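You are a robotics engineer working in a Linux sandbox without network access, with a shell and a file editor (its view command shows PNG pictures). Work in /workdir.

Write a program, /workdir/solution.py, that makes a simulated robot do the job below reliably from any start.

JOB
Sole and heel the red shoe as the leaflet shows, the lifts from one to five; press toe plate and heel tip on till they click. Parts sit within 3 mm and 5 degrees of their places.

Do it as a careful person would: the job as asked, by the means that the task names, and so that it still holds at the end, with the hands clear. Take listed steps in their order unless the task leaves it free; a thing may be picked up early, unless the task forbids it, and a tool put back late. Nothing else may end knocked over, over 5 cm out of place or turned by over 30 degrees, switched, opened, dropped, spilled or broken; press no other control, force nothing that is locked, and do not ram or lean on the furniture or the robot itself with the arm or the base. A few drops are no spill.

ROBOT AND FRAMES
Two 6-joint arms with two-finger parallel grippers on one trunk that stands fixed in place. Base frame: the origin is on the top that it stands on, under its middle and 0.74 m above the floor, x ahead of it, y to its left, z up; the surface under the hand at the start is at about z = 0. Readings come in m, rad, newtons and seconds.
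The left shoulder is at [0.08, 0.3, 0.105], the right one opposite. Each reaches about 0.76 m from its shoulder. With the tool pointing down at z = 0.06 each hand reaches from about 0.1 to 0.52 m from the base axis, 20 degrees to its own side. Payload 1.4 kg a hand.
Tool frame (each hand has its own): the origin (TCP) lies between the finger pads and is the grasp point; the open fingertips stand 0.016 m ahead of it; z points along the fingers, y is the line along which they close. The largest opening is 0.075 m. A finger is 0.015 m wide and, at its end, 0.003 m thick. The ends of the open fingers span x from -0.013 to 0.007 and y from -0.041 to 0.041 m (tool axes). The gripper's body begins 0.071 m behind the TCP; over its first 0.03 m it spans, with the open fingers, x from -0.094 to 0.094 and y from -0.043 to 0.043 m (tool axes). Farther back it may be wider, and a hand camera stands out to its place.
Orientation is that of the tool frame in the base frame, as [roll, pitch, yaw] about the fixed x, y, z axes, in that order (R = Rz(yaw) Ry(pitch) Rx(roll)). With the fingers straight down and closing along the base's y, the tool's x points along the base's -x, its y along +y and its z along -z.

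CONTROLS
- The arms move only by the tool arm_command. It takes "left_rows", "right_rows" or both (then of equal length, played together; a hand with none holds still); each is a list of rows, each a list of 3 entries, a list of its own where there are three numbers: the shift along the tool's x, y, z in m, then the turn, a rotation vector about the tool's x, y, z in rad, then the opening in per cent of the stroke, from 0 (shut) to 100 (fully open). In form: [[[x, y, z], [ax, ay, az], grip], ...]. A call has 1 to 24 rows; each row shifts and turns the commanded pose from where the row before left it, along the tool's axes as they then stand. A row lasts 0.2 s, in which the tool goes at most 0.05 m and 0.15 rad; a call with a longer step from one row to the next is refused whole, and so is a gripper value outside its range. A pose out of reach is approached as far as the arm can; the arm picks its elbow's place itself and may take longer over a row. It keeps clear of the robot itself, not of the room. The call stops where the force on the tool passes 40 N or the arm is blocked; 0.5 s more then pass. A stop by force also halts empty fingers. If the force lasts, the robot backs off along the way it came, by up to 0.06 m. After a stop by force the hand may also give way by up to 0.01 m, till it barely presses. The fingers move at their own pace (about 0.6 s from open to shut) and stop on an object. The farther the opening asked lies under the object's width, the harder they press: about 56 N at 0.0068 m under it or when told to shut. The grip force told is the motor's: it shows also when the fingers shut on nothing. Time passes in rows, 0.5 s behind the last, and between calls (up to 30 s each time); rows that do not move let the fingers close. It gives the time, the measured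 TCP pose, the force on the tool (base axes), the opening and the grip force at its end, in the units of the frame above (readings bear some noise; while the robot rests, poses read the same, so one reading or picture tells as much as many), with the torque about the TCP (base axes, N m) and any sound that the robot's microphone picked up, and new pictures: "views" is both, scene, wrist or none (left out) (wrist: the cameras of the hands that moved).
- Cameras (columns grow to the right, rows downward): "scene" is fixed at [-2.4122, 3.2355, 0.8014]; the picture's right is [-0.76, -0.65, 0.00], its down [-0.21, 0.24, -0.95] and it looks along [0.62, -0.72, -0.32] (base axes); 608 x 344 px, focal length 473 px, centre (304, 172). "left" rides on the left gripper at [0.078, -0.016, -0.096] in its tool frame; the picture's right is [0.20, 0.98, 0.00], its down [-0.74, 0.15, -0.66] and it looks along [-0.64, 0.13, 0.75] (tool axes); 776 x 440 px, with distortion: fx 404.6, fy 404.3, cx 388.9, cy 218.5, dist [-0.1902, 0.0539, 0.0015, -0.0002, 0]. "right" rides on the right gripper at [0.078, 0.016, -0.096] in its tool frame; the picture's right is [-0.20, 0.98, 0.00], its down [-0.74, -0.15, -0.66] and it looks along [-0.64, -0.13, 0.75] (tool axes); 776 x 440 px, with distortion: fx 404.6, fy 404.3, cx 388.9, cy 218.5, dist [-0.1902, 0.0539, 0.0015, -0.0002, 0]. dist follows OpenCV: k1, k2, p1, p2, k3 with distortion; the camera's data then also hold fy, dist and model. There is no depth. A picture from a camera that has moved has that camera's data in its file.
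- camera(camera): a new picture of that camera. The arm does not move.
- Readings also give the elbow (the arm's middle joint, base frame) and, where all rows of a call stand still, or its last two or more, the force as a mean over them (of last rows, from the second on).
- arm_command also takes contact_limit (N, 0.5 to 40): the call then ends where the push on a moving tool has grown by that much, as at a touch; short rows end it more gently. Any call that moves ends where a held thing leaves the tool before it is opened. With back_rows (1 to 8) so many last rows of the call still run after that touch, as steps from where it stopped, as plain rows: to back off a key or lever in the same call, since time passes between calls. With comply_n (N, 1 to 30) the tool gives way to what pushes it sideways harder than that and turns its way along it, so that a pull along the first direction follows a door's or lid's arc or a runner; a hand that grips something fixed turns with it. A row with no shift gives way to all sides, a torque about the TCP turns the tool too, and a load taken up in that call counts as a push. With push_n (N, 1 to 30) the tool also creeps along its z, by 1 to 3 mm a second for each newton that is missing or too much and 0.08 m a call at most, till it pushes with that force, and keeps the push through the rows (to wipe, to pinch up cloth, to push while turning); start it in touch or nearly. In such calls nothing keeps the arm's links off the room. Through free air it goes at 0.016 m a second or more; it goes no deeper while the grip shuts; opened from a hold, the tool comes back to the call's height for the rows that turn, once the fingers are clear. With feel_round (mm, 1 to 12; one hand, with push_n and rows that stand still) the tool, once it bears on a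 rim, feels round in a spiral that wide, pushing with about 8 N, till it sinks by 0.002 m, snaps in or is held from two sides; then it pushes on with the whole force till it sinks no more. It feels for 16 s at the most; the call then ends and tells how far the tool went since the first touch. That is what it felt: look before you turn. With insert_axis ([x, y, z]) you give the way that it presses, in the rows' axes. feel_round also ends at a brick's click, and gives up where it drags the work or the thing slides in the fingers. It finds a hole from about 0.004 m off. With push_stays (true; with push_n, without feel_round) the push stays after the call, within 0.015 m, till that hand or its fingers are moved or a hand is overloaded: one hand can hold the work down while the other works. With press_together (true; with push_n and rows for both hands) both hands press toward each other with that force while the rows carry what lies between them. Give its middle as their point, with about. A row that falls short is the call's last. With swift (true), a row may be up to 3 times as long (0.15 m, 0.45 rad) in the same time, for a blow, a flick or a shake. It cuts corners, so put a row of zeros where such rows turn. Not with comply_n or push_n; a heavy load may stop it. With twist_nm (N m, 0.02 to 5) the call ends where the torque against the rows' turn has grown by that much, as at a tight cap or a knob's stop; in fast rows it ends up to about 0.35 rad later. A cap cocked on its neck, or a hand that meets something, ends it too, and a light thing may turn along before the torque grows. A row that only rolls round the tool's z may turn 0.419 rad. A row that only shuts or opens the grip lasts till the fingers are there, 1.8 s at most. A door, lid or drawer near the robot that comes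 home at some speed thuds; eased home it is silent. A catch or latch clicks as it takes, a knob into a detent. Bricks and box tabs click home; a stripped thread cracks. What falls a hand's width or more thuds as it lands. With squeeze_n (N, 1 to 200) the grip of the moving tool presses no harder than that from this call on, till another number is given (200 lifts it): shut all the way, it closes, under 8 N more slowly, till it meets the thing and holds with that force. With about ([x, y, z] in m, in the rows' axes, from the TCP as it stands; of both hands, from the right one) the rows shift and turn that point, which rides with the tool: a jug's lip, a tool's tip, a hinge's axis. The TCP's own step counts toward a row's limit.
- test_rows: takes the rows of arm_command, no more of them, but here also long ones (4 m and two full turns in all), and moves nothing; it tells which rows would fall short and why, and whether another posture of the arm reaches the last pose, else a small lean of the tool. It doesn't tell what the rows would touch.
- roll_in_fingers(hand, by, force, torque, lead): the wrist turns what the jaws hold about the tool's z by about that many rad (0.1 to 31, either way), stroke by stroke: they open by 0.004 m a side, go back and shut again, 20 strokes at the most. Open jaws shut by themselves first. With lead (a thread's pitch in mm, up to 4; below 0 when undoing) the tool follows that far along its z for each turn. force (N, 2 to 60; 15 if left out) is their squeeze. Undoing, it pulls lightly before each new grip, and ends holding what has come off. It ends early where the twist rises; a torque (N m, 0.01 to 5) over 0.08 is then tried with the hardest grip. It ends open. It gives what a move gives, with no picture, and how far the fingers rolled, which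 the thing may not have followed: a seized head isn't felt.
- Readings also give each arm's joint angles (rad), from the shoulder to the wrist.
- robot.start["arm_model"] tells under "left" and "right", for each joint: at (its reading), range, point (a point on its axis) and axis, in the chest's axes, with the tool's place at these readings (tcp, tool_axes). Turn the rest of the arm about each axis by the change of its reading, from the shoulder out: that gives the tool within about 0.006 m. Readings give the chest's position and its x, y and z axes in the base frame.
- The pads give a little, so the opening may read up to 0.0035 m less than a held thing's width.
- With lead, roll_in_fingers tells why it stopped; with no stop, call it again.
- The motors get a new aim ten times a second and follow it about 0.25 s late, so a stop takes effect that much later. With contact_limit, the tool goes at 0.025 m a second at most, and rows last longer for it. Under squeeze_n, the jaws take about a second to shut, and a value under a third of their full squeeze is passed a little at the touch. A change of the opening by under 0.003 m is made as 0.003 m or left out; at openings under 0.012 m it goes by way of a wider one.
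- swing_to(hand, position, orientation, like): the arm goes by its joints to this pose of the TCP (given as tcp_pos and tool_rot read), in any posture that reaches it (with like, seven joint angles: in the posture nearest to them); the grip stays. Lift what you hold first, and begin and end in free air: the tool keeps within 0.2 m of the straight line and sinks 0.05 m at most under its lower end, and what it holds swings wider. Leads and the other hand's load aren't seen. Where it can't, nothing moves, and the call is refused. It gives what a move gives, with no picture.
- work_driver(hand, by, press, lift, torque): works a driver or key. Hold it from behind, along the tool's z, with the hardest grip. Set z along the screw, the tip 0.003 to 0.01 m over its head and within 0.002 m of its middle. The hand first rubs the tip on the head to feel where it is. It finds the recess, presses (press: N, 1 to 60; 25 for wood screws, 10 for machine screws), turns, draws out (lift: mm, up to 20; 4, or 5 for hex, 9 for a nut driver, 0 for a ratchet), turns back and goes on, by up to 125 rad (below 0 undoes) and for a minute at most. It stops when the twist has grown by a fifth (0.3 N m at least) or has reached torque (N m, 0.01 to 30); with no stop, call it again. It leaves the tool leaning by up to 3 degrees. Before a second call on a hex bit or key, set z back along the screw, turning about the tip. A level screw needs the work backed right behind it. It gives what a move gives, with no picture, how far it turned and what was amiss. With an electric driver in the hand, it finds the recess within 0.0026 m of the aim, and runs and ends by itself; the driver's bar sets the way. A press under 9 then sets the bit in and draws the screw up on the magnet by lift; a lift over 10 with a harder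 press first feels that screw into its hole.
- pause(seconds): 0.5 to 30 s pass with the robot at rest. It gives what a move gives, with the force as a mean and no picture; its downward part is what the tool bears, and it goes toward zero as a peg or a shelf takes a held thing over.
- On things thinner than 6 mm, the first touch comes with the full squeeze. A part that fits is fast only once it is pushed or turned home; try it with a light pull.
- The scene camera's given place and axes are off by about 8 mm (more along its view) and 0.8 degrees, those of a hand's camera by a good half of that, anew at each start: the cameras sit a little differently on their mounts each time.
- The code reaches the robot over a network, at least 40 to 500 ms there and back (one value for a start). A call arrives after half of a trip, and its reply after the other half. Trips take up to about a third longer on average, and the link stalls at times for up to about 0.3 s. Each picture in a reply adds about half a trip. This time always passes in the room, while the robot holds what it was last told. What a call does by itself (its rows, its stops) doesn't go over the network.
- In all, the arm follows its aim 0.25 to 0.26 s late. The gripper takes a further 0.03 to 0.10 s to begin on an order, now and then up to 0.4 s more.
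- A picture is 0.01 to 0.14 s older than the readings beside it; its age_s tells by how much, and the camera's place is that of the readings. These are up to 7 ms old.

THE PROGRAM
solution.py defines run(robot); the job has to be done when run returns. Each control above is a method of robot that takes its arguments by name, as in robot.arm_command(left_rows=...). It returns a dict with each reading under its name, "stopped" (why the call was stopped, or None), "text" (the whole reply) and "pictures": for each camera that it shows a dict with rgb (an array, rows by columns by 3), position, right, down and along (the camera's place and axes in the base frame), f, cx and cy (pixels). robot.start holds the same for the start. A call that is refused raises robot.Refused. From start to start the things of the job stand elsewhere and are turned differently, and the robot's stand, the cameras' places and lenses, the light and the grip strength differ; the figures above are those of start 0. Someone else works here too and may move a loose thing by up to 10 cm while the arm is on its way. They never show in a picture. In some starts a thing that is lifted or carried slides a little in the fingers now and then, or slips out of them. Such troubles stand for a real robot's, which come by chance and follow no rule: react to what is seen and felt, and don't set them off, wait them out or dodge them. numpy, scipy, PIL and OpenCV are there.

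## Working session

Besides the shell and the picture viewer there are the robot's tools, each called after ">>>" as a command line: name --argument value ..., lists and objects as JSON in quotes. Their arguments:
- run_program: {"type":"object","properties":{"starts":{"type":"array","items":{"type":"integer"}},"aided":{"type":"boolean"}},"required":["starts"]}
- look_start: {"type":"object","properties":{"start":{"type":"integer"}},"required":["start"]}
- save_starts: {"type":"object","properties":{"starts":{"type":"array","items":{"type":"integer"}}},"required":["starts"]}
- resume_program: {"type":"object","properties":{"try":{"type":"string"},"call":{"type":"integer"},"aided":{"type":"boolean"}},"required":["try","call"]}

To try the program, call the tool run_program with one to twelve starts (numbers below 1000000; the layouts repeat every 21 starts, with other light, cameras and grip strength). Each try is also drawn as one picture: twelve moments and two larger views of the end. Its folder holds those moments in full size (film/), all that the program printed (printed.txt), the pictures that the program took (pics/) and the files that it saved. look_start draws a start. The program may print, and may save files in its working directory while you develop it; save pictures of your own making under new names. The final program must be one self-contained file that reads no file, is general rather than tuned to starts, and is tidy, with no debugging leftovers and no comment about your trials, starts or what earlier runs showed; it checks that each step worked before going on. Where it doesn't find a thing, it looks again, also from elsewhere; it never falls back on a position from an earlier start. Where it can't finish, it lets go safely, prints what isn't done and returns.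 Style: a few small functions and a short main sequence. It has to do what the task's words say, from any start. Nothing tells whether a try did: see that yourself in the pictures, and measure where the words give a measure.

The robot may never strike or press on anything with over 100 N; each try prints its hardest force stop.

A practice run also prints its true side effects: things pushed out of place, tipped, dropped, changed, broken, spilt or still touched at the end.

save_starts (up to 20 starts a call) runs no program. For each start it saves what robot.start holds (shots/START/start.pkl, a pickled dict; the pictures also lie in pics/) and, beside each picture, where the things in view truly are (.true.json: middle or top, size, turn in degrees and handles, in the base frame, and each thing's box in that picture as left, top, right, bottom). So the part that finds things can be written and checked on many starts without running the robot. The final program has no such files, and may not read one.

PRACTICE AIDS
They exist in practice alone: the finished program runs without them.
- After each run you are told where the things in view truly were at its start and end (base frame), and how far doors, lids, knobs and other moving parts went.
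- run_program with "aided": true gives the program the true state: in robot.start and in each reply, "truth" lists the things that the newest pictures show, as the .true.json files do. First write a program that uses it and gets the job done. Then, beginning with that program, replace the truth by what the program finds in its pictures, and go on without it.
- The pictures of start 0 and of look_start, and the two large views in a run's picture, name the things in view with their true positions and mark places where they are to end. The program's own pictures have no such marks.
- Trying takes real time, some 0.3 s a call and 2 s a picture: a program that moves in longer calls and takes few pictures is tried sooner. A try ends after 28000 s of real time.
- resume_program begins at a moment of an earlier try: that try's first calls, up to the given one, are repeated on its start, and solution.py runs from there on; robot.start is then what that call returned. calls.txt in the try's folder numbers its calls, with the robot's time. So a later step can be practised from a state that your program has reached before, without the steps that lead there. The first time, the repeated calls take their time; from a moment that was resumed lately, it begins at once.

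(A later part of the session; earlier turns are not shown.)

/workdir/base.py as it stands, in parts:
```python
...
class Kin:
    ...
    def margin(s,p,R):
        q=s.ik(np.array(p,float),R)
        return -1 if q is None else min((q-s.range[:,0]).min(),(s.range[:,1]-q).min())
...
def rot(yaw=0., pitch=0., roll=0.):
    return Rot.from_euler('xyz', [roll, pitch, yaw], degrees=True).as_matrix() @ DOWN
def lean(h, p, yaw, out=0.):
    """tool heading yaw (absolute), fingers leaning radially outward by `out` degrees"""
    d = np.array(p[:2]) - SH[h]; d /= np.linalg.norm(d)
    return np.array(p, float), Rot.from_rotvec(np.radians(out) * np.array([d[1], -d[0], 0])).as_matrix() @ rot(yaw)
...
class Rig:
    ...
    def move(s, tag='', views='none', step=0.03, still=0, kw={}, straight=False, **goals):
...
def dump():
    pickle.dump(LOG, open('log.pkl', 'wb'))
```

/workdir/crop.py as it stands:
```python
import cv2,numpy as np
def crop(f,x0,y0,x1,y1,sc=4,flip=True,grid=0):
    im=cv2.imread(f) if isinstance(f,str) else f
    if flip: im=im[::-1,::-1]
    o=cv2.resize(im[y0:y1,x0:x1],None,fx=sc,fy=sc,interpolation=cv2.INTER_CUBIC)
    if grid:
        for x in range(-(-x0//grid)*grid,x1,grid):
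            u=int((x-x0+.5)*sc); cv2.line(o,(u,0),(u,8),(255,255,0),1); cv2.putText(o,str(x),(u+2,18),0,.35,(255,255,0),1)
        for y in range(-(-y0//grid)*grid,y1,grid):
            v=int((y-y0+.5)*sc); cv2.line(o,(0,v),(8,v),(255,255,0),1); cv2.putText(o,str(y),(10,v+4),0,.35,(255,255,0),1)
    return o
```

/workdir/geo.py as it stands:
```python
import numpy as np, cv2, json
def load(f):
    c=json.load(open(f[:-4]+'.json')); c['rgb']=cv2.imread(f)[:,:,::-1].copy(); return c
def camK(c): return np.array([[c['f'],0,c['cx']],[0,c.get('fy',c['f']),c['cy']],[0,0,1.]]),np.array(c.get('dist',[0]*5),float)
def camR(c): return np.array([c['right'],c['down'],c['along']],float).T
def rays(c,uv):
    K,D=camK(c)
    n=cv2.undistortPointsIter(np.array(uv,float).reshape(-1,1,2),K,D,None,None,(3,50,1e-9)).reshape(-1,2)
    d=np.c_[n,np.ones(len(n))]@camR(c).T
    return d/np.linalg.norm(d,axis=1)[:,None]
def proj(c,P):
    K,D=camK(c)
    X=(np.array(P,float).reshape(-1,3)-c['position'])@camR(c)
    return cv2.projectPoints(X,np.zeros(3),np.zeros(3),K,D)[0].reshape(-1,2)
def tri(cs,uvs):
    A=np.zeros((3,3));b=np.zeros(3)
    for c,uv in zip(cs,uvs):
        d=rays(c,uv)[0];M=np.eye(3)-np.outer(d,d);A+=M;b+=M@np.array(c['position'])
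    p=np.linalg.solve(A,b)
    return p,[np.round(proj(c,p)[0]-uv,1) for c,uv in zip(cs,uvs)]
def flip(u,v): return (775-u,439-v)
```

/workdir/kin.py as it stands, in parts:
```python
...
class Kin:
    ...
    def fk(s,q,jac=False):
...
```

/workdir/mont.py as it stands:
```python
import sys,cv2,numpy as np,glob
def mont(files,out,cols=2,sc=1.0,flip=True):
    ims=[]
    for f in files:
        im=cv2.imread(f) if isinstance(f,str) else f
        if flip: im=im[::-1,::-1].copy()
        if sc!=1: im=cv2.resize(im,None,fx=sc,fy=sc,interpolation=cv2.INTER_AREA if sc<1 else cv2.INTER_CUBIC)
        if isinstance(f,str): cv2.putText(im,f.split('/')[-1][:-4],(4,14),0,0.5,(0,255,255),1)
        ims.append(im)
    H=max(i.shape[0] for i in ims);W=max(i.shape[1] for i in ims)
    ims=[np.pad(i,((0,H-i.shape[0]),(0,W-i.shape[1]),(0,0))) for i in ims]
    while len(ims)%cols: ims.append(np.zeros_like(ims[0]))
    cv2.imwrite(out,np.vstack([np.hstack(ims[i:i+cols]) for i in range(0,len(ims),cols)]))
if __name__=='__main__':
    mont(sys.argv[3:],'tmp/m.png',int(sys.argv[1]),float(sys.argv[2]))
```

```bash
cd /workdir; (python3 sfm.py runs/005_start12 > tmp/s12.txt; python3 sfm.py runs/004_start0 > tmp/s0.txt) & python3 sfm.py runs/005_start8 > tmp/s8.txt; wait; head -3 tmp/s12.txt tmp/s8.txt tmp/s0.txt
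cat > fitkin.py <<'EOF'
from sfm import *
from kin import Kin
from scipy.optimize import least_squares
def torque(K,q):
    p,R,J=K.fk(q,True);A=J[3:].T
    Rr=np.eye(3);t=np.zeros(3);P=[]
    for a,pp,d in zip(K.axis,K.point,q-K.at):
        P.append(Rr@pp+t);Q=Rot.from_rotvec(a*d).as_matrix();t=t+Rr@(pp-Q@pp);Rr=Rr@Q
    P=np.array(P)
    ms=[(1,1.3,(P[1]+P[2])/2),(2,1.0,(P[2]+P[3])/2),(3,.45,(P[3]+P[4])/2),(4,.4,P[5]),(5,.7,p+R@[.01,0,-.1])]
    return np.array([sum(A[j]@np.cross(c-P[j],[0,0,-9.81*m]) for k,m,c in ms if k>=j) for j in range(6)])
def fit(run,h,comp=True,back=False,show=True):
    F,st,T,X=pickle.load(open(run+'/sfm.pkl','rb'))
    K=Kin(st['arm_model'][h],np.array([0,0,.105]));F=[c for c in F if c['hand']==h]
    prev=None
    for c in F:
        c['dir']=np.zeros(6) if prev is None else np.tanh((c['q']-prev)/.02);prev=c['q'];c['tau']=torque(K,c['q'])
    F=[c for c in F if c['n']>40]
    if len(F)<8: return
    def res(x,raw=False):
        out=[];G=Rot.from_rotvec(x[3:6]).as_matrix();M=Rot.from_rotvec(x[16:19]).as_matrix()
        for c in F:
            p0,R0=K.fk(c['q']);p,R=K.fk(c['q']+x[7:13]+x[19:25]*c['tau']+x[25:31]*c['dir'])
            D=R@R0.T;pc=p+D@(c['position']-p0)+R@x[13:16];Rc=D@camR(c)@M
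            out.append(np.r_[(G@pc*(1+x[6])+x[:3]-c['tb'])*1e3,np.degrees(Rot.from_matrix(G@Rc@c['Rb'].T).as_rotvec())])
        out=np.array(out)
        if raw: return out
        return np.r_[(out/([.5]*3+[.1]*3)).ravel(),x[7:13]/.05,x[13:16]/.005,x[16:19]/.01,x[19:25]/(.02 if comp else 1e-7),x[25:31]/(.01 if back else 1e-7)]
    s=least_squares(res,np.zeros(31),x_scale=.01,loss='soft_l1');x=s.x;r=res(x,True)
    print(run,h,len(F),'comp',comp,'back',back,'rms',r.std(0).round(2));
    if show:
        print('  gauge',x[:3]*1e3,np.degrees(x[3:6]),x[6]);print('  off',np.degrees(x[7:13]).round(2),'mount',(x[13:16]*1e3).round(1),np.degrees(x[16:19]).round(2));print('  comp',np.degrees(x[19:25]).round(3),'back',np.degrees(x[25:31]).round(3))
    return r,F
if __name__=='__main__':
    for run,h in [('runs/005_start3','left'),('runs/005_start12','left'),('runs/005_start8','left'),('runs/005_start3','right')]:
        fit(run,h,False,False);fit(run,h,True,False);fit(run,h,True,True)
EOF
python3 fitkin.py
```

```text
==> tmp/s12.txt <==
pts 914 obs 4335 median err 0.1768768401406755 inl 0.8980392156862745
[[-0.1399 -0.1196 -0.4518  0.0333  0.0001 -0.0001  0.0002  0.0001]
 [ 0.      0.      0.      0.      0.      0.      0.      0.    ]]

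==> tmp/s8.txt <==
pts 723 obs 3445 median err 0.1757507050367773 inl 0.8740203193033381
[[-0.3392 -0.1808 -0.4731 -0.6248  0.0001 -0.0001  0.0003  0.0002]
 [ 0.      0.      0.      0.      0.      0.      0.      0.    ]]

==> tmp/s0.txt <==
pts 570 obs 2305 median err 0.17463165361369284 inl 0.8898047722342733
[[ 1.11    1.0127 -0.4687  0.4534 -0.0003  0.      0.0001  0.0004]
 [-1.3687 -0.2844 -0.4156  5.1011  0.0008 -0.0005  0.0016  0.0009]]
runs/005_start3 left 26 comp False back False rms [0.36 0.5  0.53 0.1  0.11 0.11]
  gauge [ 27.1173   1.2105 -19.5664] [ 0.1347 -2.3761  0.0913] -0.007490946693252257
  off [ 0.    0.24  0.53  4.26  0.3  -1.08] mount [ 3.5 -3.7 -8.1] [-0.41 -0.12  0.04]
  comp [-0.  0.  0.  0.  0. -0.] back [-0. -0. -0. -0. -0. -0.]
runs/005_start3 left 26 comp True back False rms [0.35 0.44 0.28 0.08 0.07 0.11]
  gauge [ 27.4166   1.4105 -16.278 ] [ 0.0162 -2.4213  0.0535] -0.00996353245841005
  off [-0.    0.18  0.58  4.15  0.42 -1.05] mount [ 4.2 -3.8 -6.3] [-0.14 -0.11  0.05]
  comp [-0.     0.03  -0.032  0.595  0.691 -0.176] back [-0. -0.  0. -0. -0. -0.]
runs/005_start3 left 26 comp True back True rms [0.3  0.37 0.28 0.07 0.05 0.08]
  gauge [ 27.0923   1.9969 -15.9806] [ 0.0485 -2.4624  0.0066] -0.009832946276646964
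  off [-0.    0.14  0.91  3.91  0.39 -1.01] mount [ 4.1 -3.9 -6.8] [-0.16 -0.12  0.04]
  comp [-0.     0.04  -0.047  0.579  0.586 -0.42 ] back [-0.075 -0.04  -0.008 -0.005 -0.076 -0.073]
runs/005_start12 left 25 comp False back False rms [0.32 0.44 0.95 0.13 0.14 0.12]
  gauge [ 13.0559  -6.1213 -17.1537] [-1.5357 -2.9606 -1.8933] 0.02890638802141528
  off [ 0.   -0.02  0.52  4.2   1.48  3.27] mount [ 3.1 -1.8 -0.9] [-0.29  0.21  0.06]
  comp [-0.  0.  0.  0.  0.  0.] back [-0. -0. -0. -0. -0. -0.]
runs/005_start12 left 25 comp True back False rms [0.34 0.35 0.32 0.07 0.1  0.12]
  gauge [ 13.076   -5.7717 -11.8185] [-1.7537 -3.008  -1.9481] 0.02426428516087074
  off [-0.    0.05  0.24  4.25  1.7   3.31] mount [ 4.2 -1.9  2.6] [0.11 0.25 0.1 ]
  comp [-0.     0.042 -0.053  0.888  1.041  0.189] back [-0. -0.  0. -0. -0. -0.]
runs/005_start12 left 25 comp True back True rms [0.28 0.38 0.33 0.05 0.08 0.08]
  gauge [ 12.8467  -5.3019 -11.3065] [-1.7426 -3.0642 -1.9876] 0.02451020939396065
  off [-0.    0.03  0.25  4.12  1.68  3.36] mount [ 4.1 -1.9  2.7] [0.11 0.24 0.1 ]
  comp [ 0.     0.053 -0.023  0.864  0.973 -0.044] back [-0.086 -0.046 -0.001  0.001 -0.095 -0.059]
runs/005_start8 left 25 comp False back False rms [0.43 0.5  0.61 0.12 0.14 0.12]
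  gauge [ 20.0642 -12.3574 -22.2669] [ 0.3951 -2.5161  1.8201] 0.01512826397070276
  off [ 0.    0.41 -0.6   3.26 -1.8  -2.02] mount [-3.7  1.2 -1.4] [-0.1  -0.03  0.03]
  comp [-0.  0.  0.  0.  0.  0.] back [-0. -0. -0. -0. -0. -0.]
runs/005_start8 left 25 comp True back False rms [0.44 0.49 0.36 0.07 0.08 0.11]
  gauge [ 20.487  -11.9981 -18.3613] [ 0.3379 -2.5369  1.821 ] 0.012506361542169954
  off [ 0.    0.16 -0.41  2.62 -1.72 -1.99] mount [-2.8  1.2 -0.8] [ 0.28 -0.02  0.06]
  comp [-0.     0.033  0.047  0.761  0.937  0.783] back [-0. -0.  0. -0. -0. -0.]
runs/005_start8 left 25 comp True back True rms [0.38 0.46 0.36 0.05 0.06 0.08]
  gauge [ 20.1402 -11.4974 -18.0869] [ 0.3558 -2.5826  1.7838] 0.012878354718957295
  off [ 0.    0.15 -0.42  2.47 -1.76 -1.98] mount [-3.   1.  -0.9] [ 0.24 -0.02  0.05]
  comp [0.    0.043 0.088 0.685 0.791 0.362] back [-0.091 -0.05  -0.016 -0.052 -0.086 -0.045]
runs/005_start3 right 11 comp False back False rms [0.31 0.31 0.44 0.14 0.16 0.11]
  gauge [ 10.0854   6.8756 -17.5811] [-0.3758 -2.523  -0.0424] -0.004519407583259461
  off [-0.   -0.1   1.22 -0.08  0.01 -4.77] mount [  5.8  -0.8 -10.8] [0.09 0.42 0.21]
  comp [-0.  0.  0.  0. -0. -0.] back [-0. -0. -0. -0. -0. -0.]
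runs/005_start3 right 11 comp True back False rms [0.34 0.29 0.25 0.09 0.06 0.1 ]
  gauge [  9.5947   7.0996 -13.1296] [-0.1454 -2.4573  0.0071] -0.0070163177052775735
  off [-0.    0.03  0.01  0.49  0.06 -4.8 ] mount [ 6.1 -0.7 -6.3] [0.06 0.21 0.08]
  comp [ 0.     0.021  0.109  0.581  0.042 -0.154] back [-0. -0.  0. -0. -0. -0.]
runs/005_start3 right 11 comp True back True rms [0.28 0.26 0.27 0.08 0.04 0.07]
  gauge [  9.192    6.6617 -13.5073] [-0.1964 -2.4973  0.0516] -0.006018165804175321
  off [ 0.   -0.1   0.12  0.52 -0.04 -4.77] mount [ 5.9 -0.7 -6.2] [0.01 0.19 0.06]
  comp [ 0.     0.045  0.083  0.603 -0.155 -0.245] back [-0.071 -0.052  0.013 -0.02  -0.045 -0.047]
```

```bash
cd /workdir; cat > gauge.py <<'EOF'
from fitkin import *
def regauge(run):
    F,st,T,X=pickle.load(open(run+'/sfm.pkl','rb'))
    K={h:Kin(st['arm_model'][h],np.array([0,0,.105])) for h in ('left','right')};prev={}
    for c in F:
        h=c['hand'];c['dir']=np.tanh((c['q']-prev.get(h,c['q']))/.02);prev[h]=c['q'];c['tau']=torque(K[h],c['q'])
    comp=np.radians([0,.04,.03,.7,.8,.3]);back=np.radians([-.08,-.045,-.01,-.02,-.08,-.05])
    def pred(c,x):
        y=x[7:19] if c['hand']=='left' else x[19:31];k=K[c['hand']]
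        p0,R0=k.fk(c['q']);p,R=k.fk(c['q']+y[:6]+comp*c['tau']+back*c['dir'])
        D=R@R0.T;return p+D@(c['position']-p0)+R@y[6:9],D@camR(c)@Rot.from_rotvec(y[9:12]).as_matrix()
    def res(x):
        out=[];G=Rot.from_rotvec(x[3:6]).as_matrix()
        for c in F:
            if c['n']<30: continue
            pc,Rc=pred(c,x)
            out.append(np.r_[(G@pc*(1+x[6])+x[:3]-c['tb'])/.0005,np.degrees(Rot.from_matrix(G@Rc@c['Rb'].T).as_rotvec())/.1])
        s=np.r_[.005,.005,.005,.05,.05,.05,.005,.005,.005,.008,.008,.008]
        return np.r_[np.ravel(out),x[7:19]/s,x[19:31]/s]
    x=least_squares(res,np.zeros(31),x_scale=.01,loss='soft_l1').x;G=Rot.from_rotvec(x[3:6]).as_matrix()
    for y in (x[7:19],x[19:]): print(np.degrees(y[:6]).round(2),(y[6:9]*1e3).round(1),np.degrees(y[9:]).round(2))
    out=[]
    for c in F:
        t,R=(G.T@(c['tb']-x[:3])/(1+x[6]),G.T@c['Rb']) if c['n']>=40 else pred(c,x)
        out.append(dict(c,position=t,right=R[:,0],down=R[:,1],along=R[:,2]))
    pickle.dump((out,st),open(run+'/cams.pkl','wb'))
if __name__=='__main__':
    for r in sys.argv[1:]: regauge(r)
EOF
python3 gauge.py runs/005_start3 runs/005_start12 runs/005_start8 runs/004_start0
python3 -c "
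from crop import *; from mont import mont; import pickle
F,st=pickle.load(open('runs/005_start3/cams.pkl','rb'))
mont([crop(F[i]['rgb'][:,:,::-1],*b,2,True,20) for i,b in [(4,(100,150,500,330)),(5,(170,170,600,360)),(13,(310,160,740,440)),(11,(270,160,560,440))]],'tmp/m.png',2,1,False)
"
```

```text
[-1.4   0.45  0.3   3.9   0.44 -0.78] [ 4.4 -4.1 -1.9] [-0.05 -0.08  0.01]
[ 1.81  0.45  0.15  0.01  0.06 -4.7 ] [ 7.1 -0.5 -8. ] [0.44 0.19 0.09]
[0.   0.02 0.   4.18 1.65 3.39] [ 3.9 -1.8  2.3] [0.06 0.21 0.11]
[0. 0. 0. 0. 0. 0.] [0. 0. 0.] [0. 0. 0.]
[-0.    0.14 -0.02  2.36 -1.75 -2.  ] [-2.9  1.  -1.6] [ 0.24 -0.01  0.04]
[0. 0. 0. 0. 0. 0.] [0. 0. 0.] [0. 0. 0.]
[ 0.08  1.14  0.02  0.51 -0.12 -3.2 ] [2.7 0.6 0.9] [0.73 0.1  0.15]
[-0.31  1.01 -0.17  2.18  0.53 -2.13] [ 6.8  2.6 -0.5] [-0.44  0.49  0.23]
```

View /workdir/tmp/m.png

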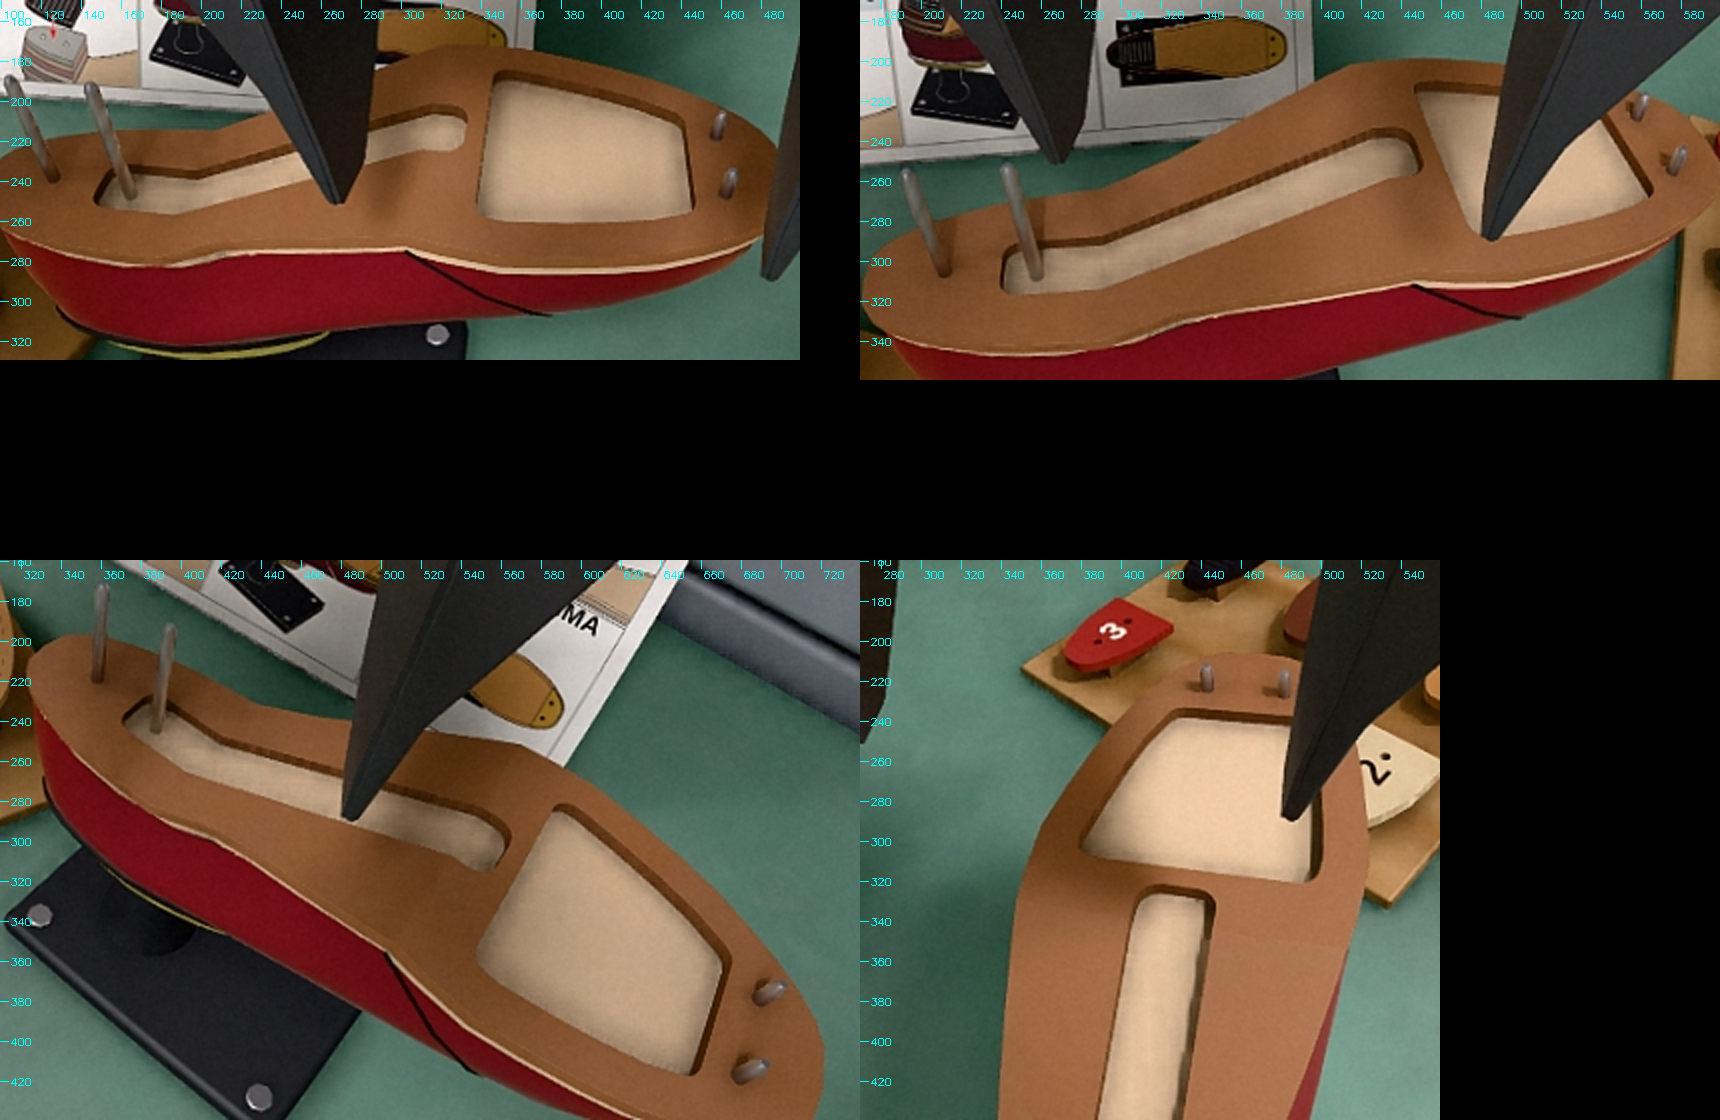

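```bash
cd /workdir; cat > ortho.py <<'EOF'
from sfm import *
def fproj(c,P):
    Y=(P-c['position'])@camR(c);z=np.maximum(Y[...,2],1e-3);x=Y[...,0]/z;y=Y[...,1]/z;r=x*x+y*y
    k1,k2,p1,p2,_=c['dist'];g=1+k1*r+k2*r*r
    return np.stack([c['f']*(x*g+2*p1*x*y+p2*(r+2*x*x))+c['cx'],c['fy']*(y*g+p1*(r+2*y*y)+2*p2*x*y)+c['cy']],-1)
def frame(o,yaw):
    T=np.eye(4);T[:3,:3]=Rot.from_euler('z',yaw,degrees=True).as_matrix();T[:3,3]=o;return T
def ortho(F,T,xr,yr,zf,res=.00025,mode='median'):
    x,y=np.meshgrid(np.arange(*xr,res),np.arange(yr[1],yr[0],-res));P=np.stack([x,y,zf(x)+0*x],-1)@T[:3,:3].T+T[:3,3]
    S=[]
    for c in F:
        uv=fproj(c,P).astype(np.float32);im=cv2.remap(c['rgb'],uv[...,0],uv[...,1],cv2.INTER_CUBIC).astype(np.float32)
        m=cv2.remap(c['mask'],uv[...,0],uv[...,1],cv2.INTER_NEAREST);im[m==0]=np.nan;S.append(im)
    import warnings;warnings.simplefilter('ignore')
    o=np.nan_to_num(np.nanmedian(S,0) if mode=='median' else np.nanmean(S,0)).astype(np.uint8)[:,:,::-1].copy()
    for X in np.arange(np.ceil(xr[0]*100),xr[1]*100)/100:
        u=int(round((X-xr[0])/res));cv2.line(o,(u,0),(u,6),(255,255,0));cv2.putText(o,f'{X*1e3:.0f}',(u-8,18),0,.35,(255,255,0))
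        for Y in np.arange(np.ceil(yr[0]*100),yr[1]*100)/100:
            v=int(round((yr[1]-Y)/res));cv2.circle(o,(u,v),1,(255,255,0),-1);cv2.putText(o,f'{Y*1e3:.0f}',(0,v+4),0,.35,(255,255,0))
    return o
EOF
python3 -c "
from ortho import *
F,st=pickle.load(open('runs/005_start3/cams.pkl','rb'))
A=[(104,187.5),(126.5,240),(145,191.5),(165.5,248.5),(461,205.5),(458.5,218.5),(466.5,234.5),(463.5,247.5)]
B=[(192.5,254),(212,306.5),(242.5,252),(258.5,308.5),(562,216.5),(558,229),(581.5,243),(577.5,256)]
C=[(362,172.5),(358.5,219.5),(395.5,192),(388.5,245),(703,373),(690,378.5),(693.5,411.5),(681,417)]
P=[]
for a in zip(A,B,C):
    r=tri([F[4],F[5],F[13]],[flip(u-.25,v-.25) for u,v in a]);print(r);P.append(r[0])
P=np.array(P);d=(P[5]+P[7])/2-P[1];yaw=np.degrees(np.arctan2(d[1],d[0]));print(yaw);T=frame(P[1],yaw);print((P-P[1])@T[:3,:3]*1e3)
"
```

```text
(array([0.3269, 0.2145, 0.1527]), [array([-0.3, -0. ]), array([-0.5, -1.1]), array([0.1, 1.2])])
(array([0.3263, 0.2152, 0.1129]), [array([-0.2,  0.4]), array([ 0.1, -0.2]), array([ 0.1, -0.3])])
(array([0.3291, 0.1916, 0.151 ]), [array([0.1, 0.3]), array([ 0.1, -0.1]), array([-0.1, -0.2])])
(array([0.3269, 0.1906, 0.1088]), [array([-0.4,  0.2]), array([-0. ,  0.1]), array([ 0.5, -0.1])])
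(array([0.3379, 0.0253, 0.156 ]), [array([-0.3, -0.3]), array([-0.5, -0.3]), array([0.5, 1.2])])
(array([0.3382, 0.0248, 0.1469]), [array([0.2, 0.4]), array([0.5, 0.5]), array([-0.2, -1.5])])
(array([0.3166, 0.0248, 0.1568]), [array([-0.1,  0.3]), array([-0. , -0.5]), array([-0. ,  0.2])])
(array([0.3159, 0.0245, 0.1486]), [array([0.1, 0.8]), array([0.7, 0.7]), array([ 0.2, -2.2])])
-89.78736596658221
[[  0.6776   0.5831  39.7705]
 [  0.       0.       0.    ]
 [ 23.6019   2.6681  38.1636]
 [ 24.5415   0.5015  -4.0611]
 [189.9381  10.8434  43.1001]
 [190.4066  11.1386  34.0412]
 [190.2827 -10.4905  43.8801]
 [190.6052 -11.1386  35.7354]]
```

```bash
cd /workdir; python3 -c "
from ortho import *
F,st=pickle.load(open('runs/005_start3/cams.pkl','rb'))
T=frame([.3267,.215,.113],-89.8)
zf=lambda x:np.interp(x,[.043,.121],[0,.034])
a=ortho([F[i] for i in (4,5,6,7,8,9,10,11,12,13,14,16)],T,(-.04,.22),(-.05,.05),zf,.00017)
def yawT(c,yaw,dx,z): 
    T=frame([c[0],c[1],z],yaw);T[:3,3]+=T[:3,0]*dx;return T
b=ortho([F[i] for i in (20,21,22,23,24,26,27,28,29,30)],yawT((.376,.371),-111,-.09,.025),(-.04,.22),(-.05,.05),zf,.00017)
c=ortho([F[i] for i in (20,21,22,23,24,25,26,27,28,29,30)],yawT((.293,.459),-111,-.07,.024),(-.04,.22),(-.02,.02),zf,.00017)
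d=ortho([F[i] for i in (20,21,22,23,24,25,26,27,28,29,30)],yawT((.256,.359),-111,-.0,.024),(-.04,.22),(-.04,.04),lambda x:0*x,.00017)
cv2.imwrite('tmp/m.png',np.vstack([a,b,c,d]))
"
```

```text
(no output)
```

View /workdir/tmp/m.png

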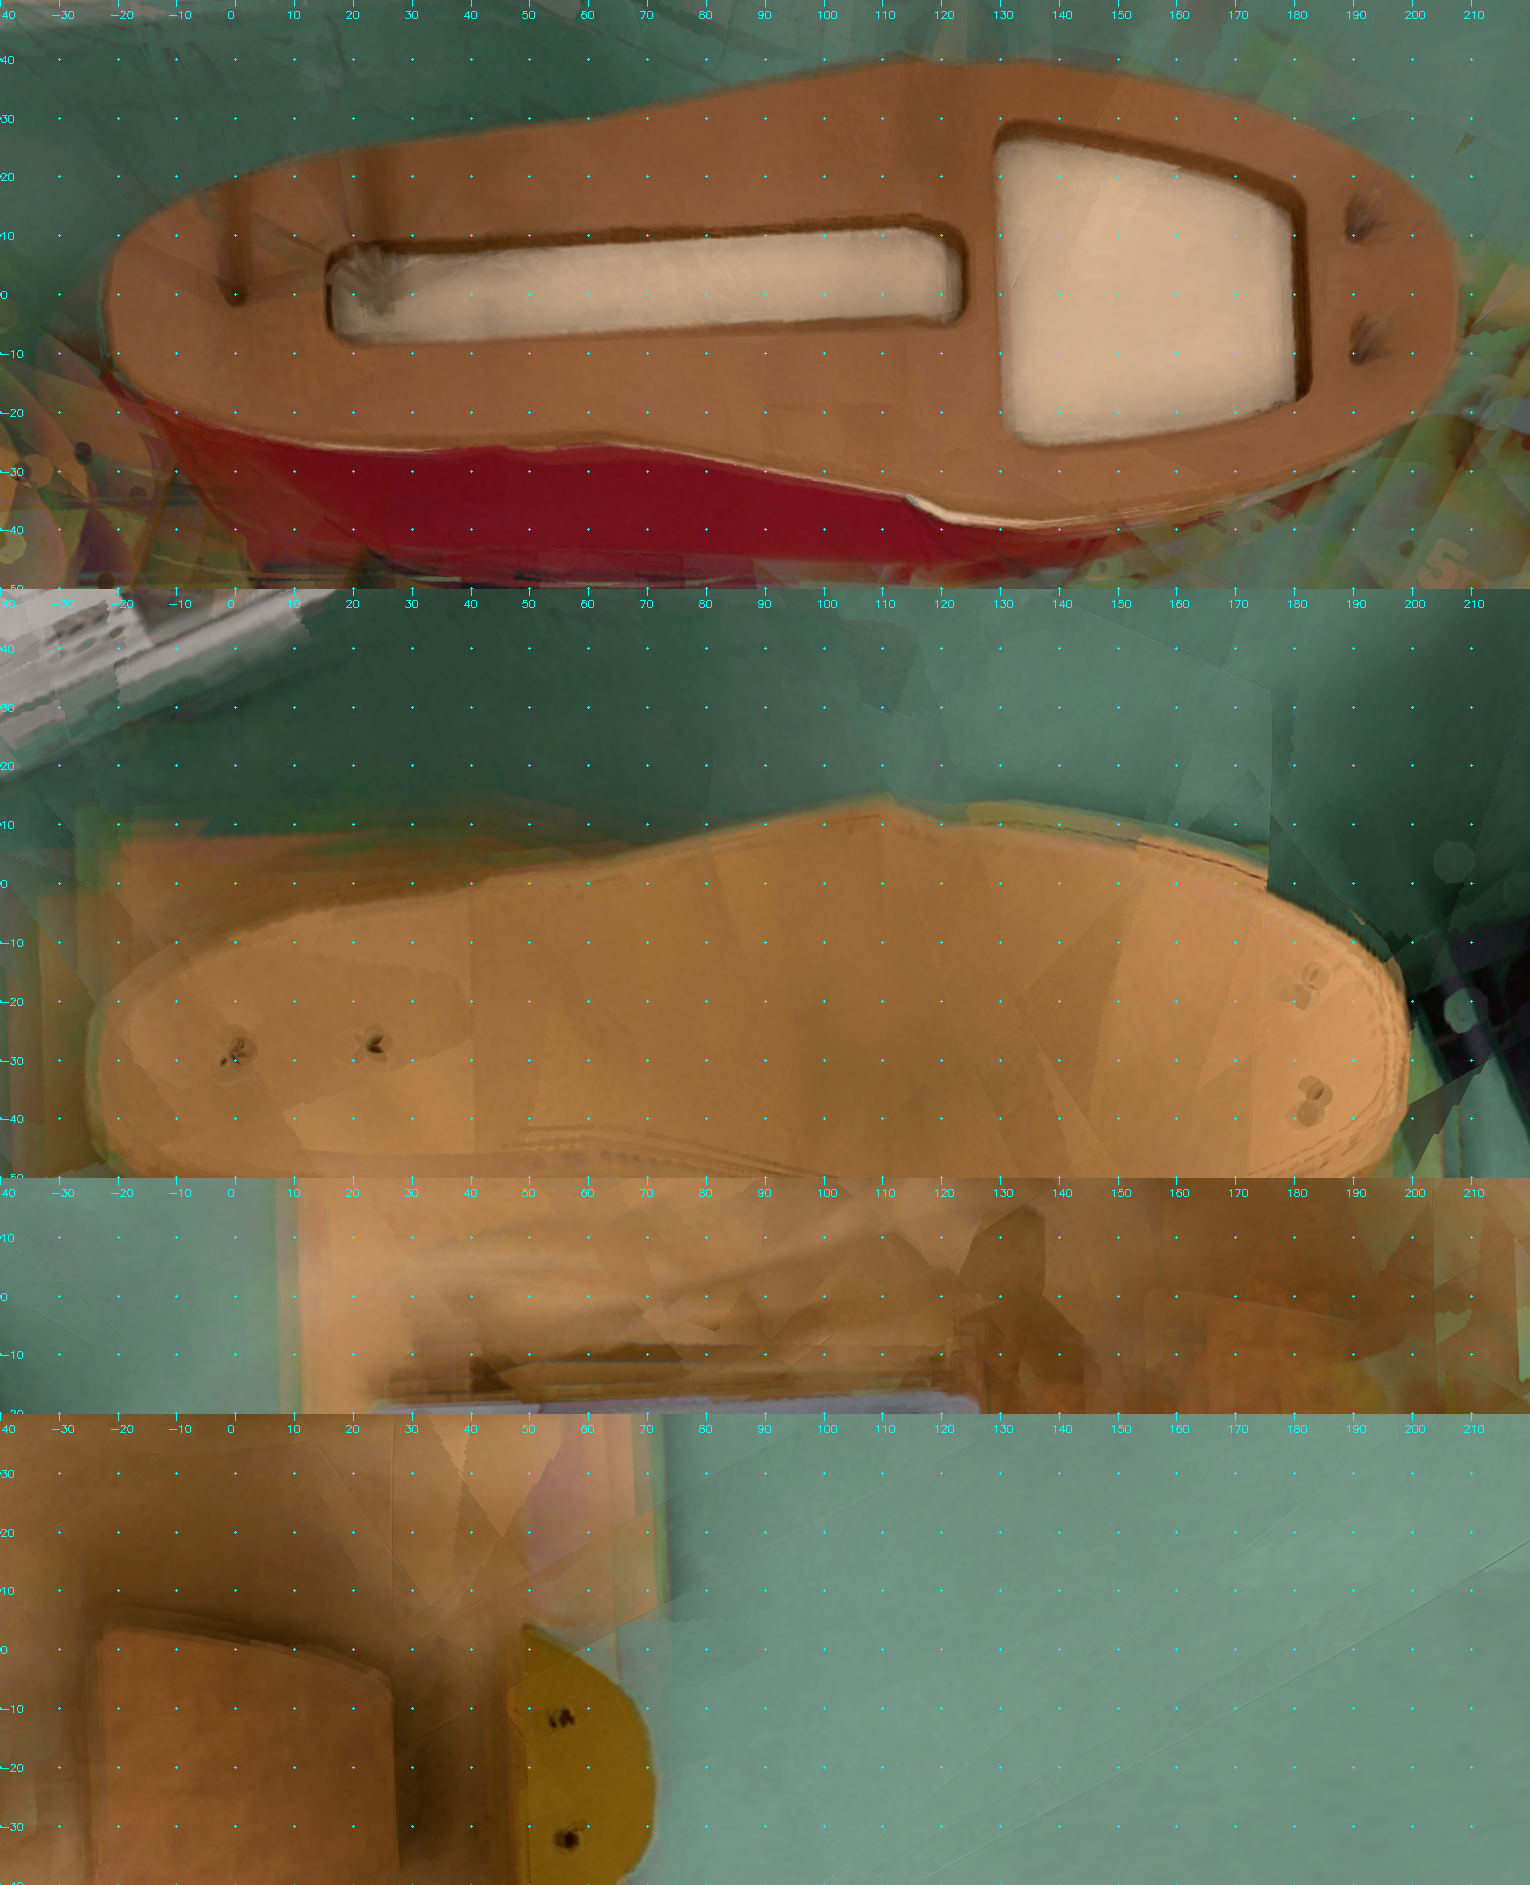

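```bash
cd /workdir; cat > ex1.py <<'EOF'
def least(g, h, p, yaw, extra=0):
    for out in range(-20, 50, 3):
        P = lean(h, p, yaw, out)
        if g.kin[h].margin(*P) > 0.04: return lean(h, p, yaw, out + extra)
def run(robot):
    g = Rig(robot)
    T = {t['name'] + ('L' if t['centre'][1] > 0 else 'R'): np.array(t['centre']) for t in robot.start['truth']}
    bl, br = T['parts boardL'], T['parts boardR']
    def L(x, y, z, yaw, e=0, v='wrist'):
        P = least(g, 'left', [x, y, z], yaw, e)
        if P: g.move('L', v, left=P, still=1)
    def R(x, y, z, yaw, e=0, v='wrist'):
        P = least(g, 'right', [x, y, z], yaw, e)
        if P: g.move('R', v, right=P, still=1)
    try:
        for dx, dy, z, yaw in [(-.05, 0, .16, 0), (-.13, 0, .08, 0), (-.05, 0, .08, 0), (0.04, 0, .07, 10), (0, -.05, .10, 50), (.08, -.04, .07, 90), (-.06, -.04, .07, 90), (0, -.06, .07, 80), (0, .02, .1, -40), (.07, .02, .07, -60), (-.05, -.03, .16, 60)]:
            R(max(br[0] + dx, .17), br[1] + dy, z, yaw)
        R(.2, -.25, .1, 0, v='none')
        L(.2, .3, .16, 0, v='none')
        L(.15, .15, .10, -60, v='none')
        for o in (100, 70, 40, 15, 0, 100):
            g.grip = {'left': o, 'right': o}
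            g.move('F', 'wrist', still=4, left=g.cmd['left'], right=g.cmd['right'])
        for yaw in (-90, -45, 0, 35):
            g.move('V', 'wrist', still=1, left=(np.array([.19, .12, .06]), rot(yaw)), right=(np.array([.19, -.02, .09]), rot(90, -40)))
        g.grip['left'] = 0
        for yaw in (35, 0, -90):
            g.move('V', 'wrist', still=4, left=(np.array([.19, .10, .06]), rot(yaw)), right=(np.array([.19, -.0, .07]), rot(90, -40)))
    finally:
        dump()
EOF
cat base.py ex1.py > solution.py
```

```text
(no output)
```

>>> run_program --starts '[12]' --aided true

```text
start 12: the program ran to its end; ended at 71 s after 27 calls; force stops 0; side effects: none; picture: runs/006_start12/film.png
truly, at the start (base frame, m): shank middle [0.244, 0.487, 0.039], turned -100.0 degrees; leather sole middle [0.342, 0.417, 0.04], turned -100.0 degrees; heel lift middle [0.436, -0.186, 0.023], turned -72.0 degrees; heel lift middle [0.328, -0.125, 0.023], turned -72.0 degrees; heel lift middle [0.49, -0.074, 0.023], turned -72.0 degrees; heel lift middle [0.356, -0.214, 0.023], turned -72.0 degrees; heel lift middle [0.409, -0.101, 0.023], turned -72.0 degrees; toe plate middle [0.217, 0.323, 0.022], turned -100.0 degrees; rubber heel tip middle [0.518, -0.164, 0.023], turned -72.0 degrees; leaflet middle [0.558, 0.222, 0.133], turned -96.0 degrees; parts board middle [0.284, 0.427, 0.027], turned -100.0 degrees; parts board middle [0.424, -0.147, 0.01], turned -72.0 degrees
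truly, at the end (base frame, m): cork filler middle [0.227, 0.382, 0.022], turned -100.0 degrees; leather sole middle [0.342, 0.417, 0.04], turned -100.0 degrees; heel lift middle [0.436, -0.186, 0.023], turned -72.0 degrees; heel lift middle [0.328, -0.125, 0.023], turned -72.0 degrees; heel lift middle [0.49, -0.074, 0.023], turned -72.0 degrees; heel lift middle [0.356, -0.214, 0.023], turned -72.0 degrees; heel lift middle [0.409, -0.101, 0.023], turned -72.0 degrees; toe plate middle [0.217, 0.323, 0.022], turned -100.0 degrees; rubber heel tip middle [0.518, -0.164, 0.023], turned -72.0 degrees; parts board middle [0.424, -0.147, 0.01], turned -72.0 degrees; parts board middle [0.284, 0.427, 0.027], turned -100.0 degrees; leaflet middle [0.558, 0.222, 0.133], turned -96.0 degrees
0.2  0.2] F [-1.0, 1.5, -0.9] None 38.0 []
F left err mm [-1.8 -0.6  1.1] deg [-0.4  0.2  0.2] F [-1.0, 1.2, -0.8] None 39.8 []
F right err mm [-0.8  0.8 -0.2] deg [0.2 0.4 0.1] F [0.0, -0.1, -1.0] None 39.8 []
F left err mm [-0.9 -1.1  0.5] deg [-0.2  0.1  0.2] F [-1.8, 1.3, -0.1] None 42.0 []
F right err mm [-0.8  0.8 -0.3] deg [-0.   0.3  0. ] F [1.0, 0.6, -0.8] None 42.0 []
F left err mm [-0.9 -1.1  0.9] deg [-0.3 -0.   0.2] F [1.9, -2.3, 0.5] None 44.3 []
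F right err mm [-1.1  0.4  0.1] deg [ 0.1  0.1 -0. ] F [-1.9, 0.7, 0.3] None 44.3 []
F left err mm [-0.9 -1.1  0.5] deg [-0.1  0.1  0.2] F [-0.1, 1.4, 0.4] None 46.5 []
F right err mm [-1.1  0.5  0.1] deg [ 0.1  0.1 -0. ] F [0.1, -0.6, -0.2] None 46.5 []
F left err mm [-0.9 -1.   0.9] deg [-0.3 -0.   0.3] F [2.1, -1.4, 0.0] None 48.8 []
F right err mm [-1.1  0.6  0.1] deg [ 0.1  0.1 -0. ] F [-0.2, 1.1, -0.1] None 48.8 []
F left err mm [-1.  -0.4  0.8] deg [-0.3  0.   0.2] F [1.3, -0.7, 0.5] None 51.2 []
F right err mm [-1.2  0.6  0.1] deg [ 0.2  0.1 -0.1] F [0.7, 0.0, -0.3] None 51.2 []
V left err mm [-2.3  2.3  1.5] deg [1.4 0.6 2. ] F [2.8, -2.2, 0.4] None 55.5 ['right hand out of reach, approached as far as the arm can']
V right err mm [ 15.4 -28.2 -10.8] deg [ -6.7   5.1 -10.5] F [1.6, 1.6, 0.5] None 55.5 ['right hand out of reach, approached as far as the arm can']
V left err mm [-2.1  1.8  2.3] deg [0.9 0.6 1.6] F [1.1, -1.9, 0.4] None 58.3 []
V right err mm [ 15.4 -28.3 -10.9] deg [ -6.7   5.1 -10.5] F [1.3, 2.5, -0.3] None 58.3 []
V left err mm [-2.4  2.8  1.9] deg [1.  0.6 1.5] F [1.3, -1.6, 2.0] None 61.2 []
V right err mm [ 15.3 -28.3 -10.9] deg [ -6.7   5.1 -10.5] F [0.8, 0.9, -0.4] None 61.2 []
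V left err mm [-1.3  2.2  1.7] deg [0.9 0.3 1.5] F [2.1, -2.3, 1.8] None 63.6 []
V right err mm [ 15.3 -28.3 -10.9] deg [ -6.7   5.1 -10.5] F [1.3, 1.2, 0.9] None 63.6 []
V left err mm [-2.3  1.4  1.4] deg [1.1 0.5 1.6] F [-0.7, 1.9, -1.2] None 65.7 []
V right err mm [ 17.6 -29.3 -11.1] deg [ -6.4   5.  -10. ] F [0.0, -1.0, 2.4] None 65.7 []
V left err mm [-1.3  2.3  1.3] deg [1.2 0.7 2.3] F [-1.5, 1.2, -0.7] None 68.7 []
V right err mm [ 17.6 -29.4 -11.3] deg [ -6.4   5.  -10. ] F [0.0, -0.8, 1.1] None 68.7 []
V left err mm [-9.2  7.2  1.8] deg [ 1.3 -0.1 67.6] F [0.5, 1.7, -0.4] None 70.8 ['left hand out of reach, approached as far as the arm can']
V right err mm [ 17.5 -29.4 -11.4] deg [ -6.4   5.  -10. ] F [0.1, -0.6, 1.5] None 70.8 ['left hand out of reach, approached as far as the arm can']
```

```bash
cd /workdir; python3 -c "
import pickle
L=pickle.load(open('runs/006_start12/log.pkl','rb'))
for t,r in L:
    for k in r:
        if 'reach' in k: print(t,k,r[k])
    if t=='F': print(r['left_grip_width'],r['right_grip_width'],r['left_finger_force'])
"; F=($(ls runs/006_start12/pics/*_right.png)); L=($(ls runs/006_start12/pics/*_left.png)); python3 mont.py 2 1 ${L[1]} ${L[3]} ${L[4]} ${L[5]} ${F[@]: -7:6}; cp tmp/m.png tmp/m1.png;  python3 mont.py 3 .66 ${F[@]:1:12}
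```

```text
0.0749 0.0749 0.0
0.053 0.053 0.0
0.03 0.03 0.1
0.011 0.011 0.1
0.0 0.0 43.2
0.0744 0.0749 0.1
V right hand out of reach, approached as far as the arm can row 16 (row 16: the arm would meet the other arm; short by 0.016 m and 0.122 rad)
V left hand out of reach, approached as far as the arm can row 5 (row 5: the arm would meet the other arm; short by 0.001 m and 0.087 rad)
```

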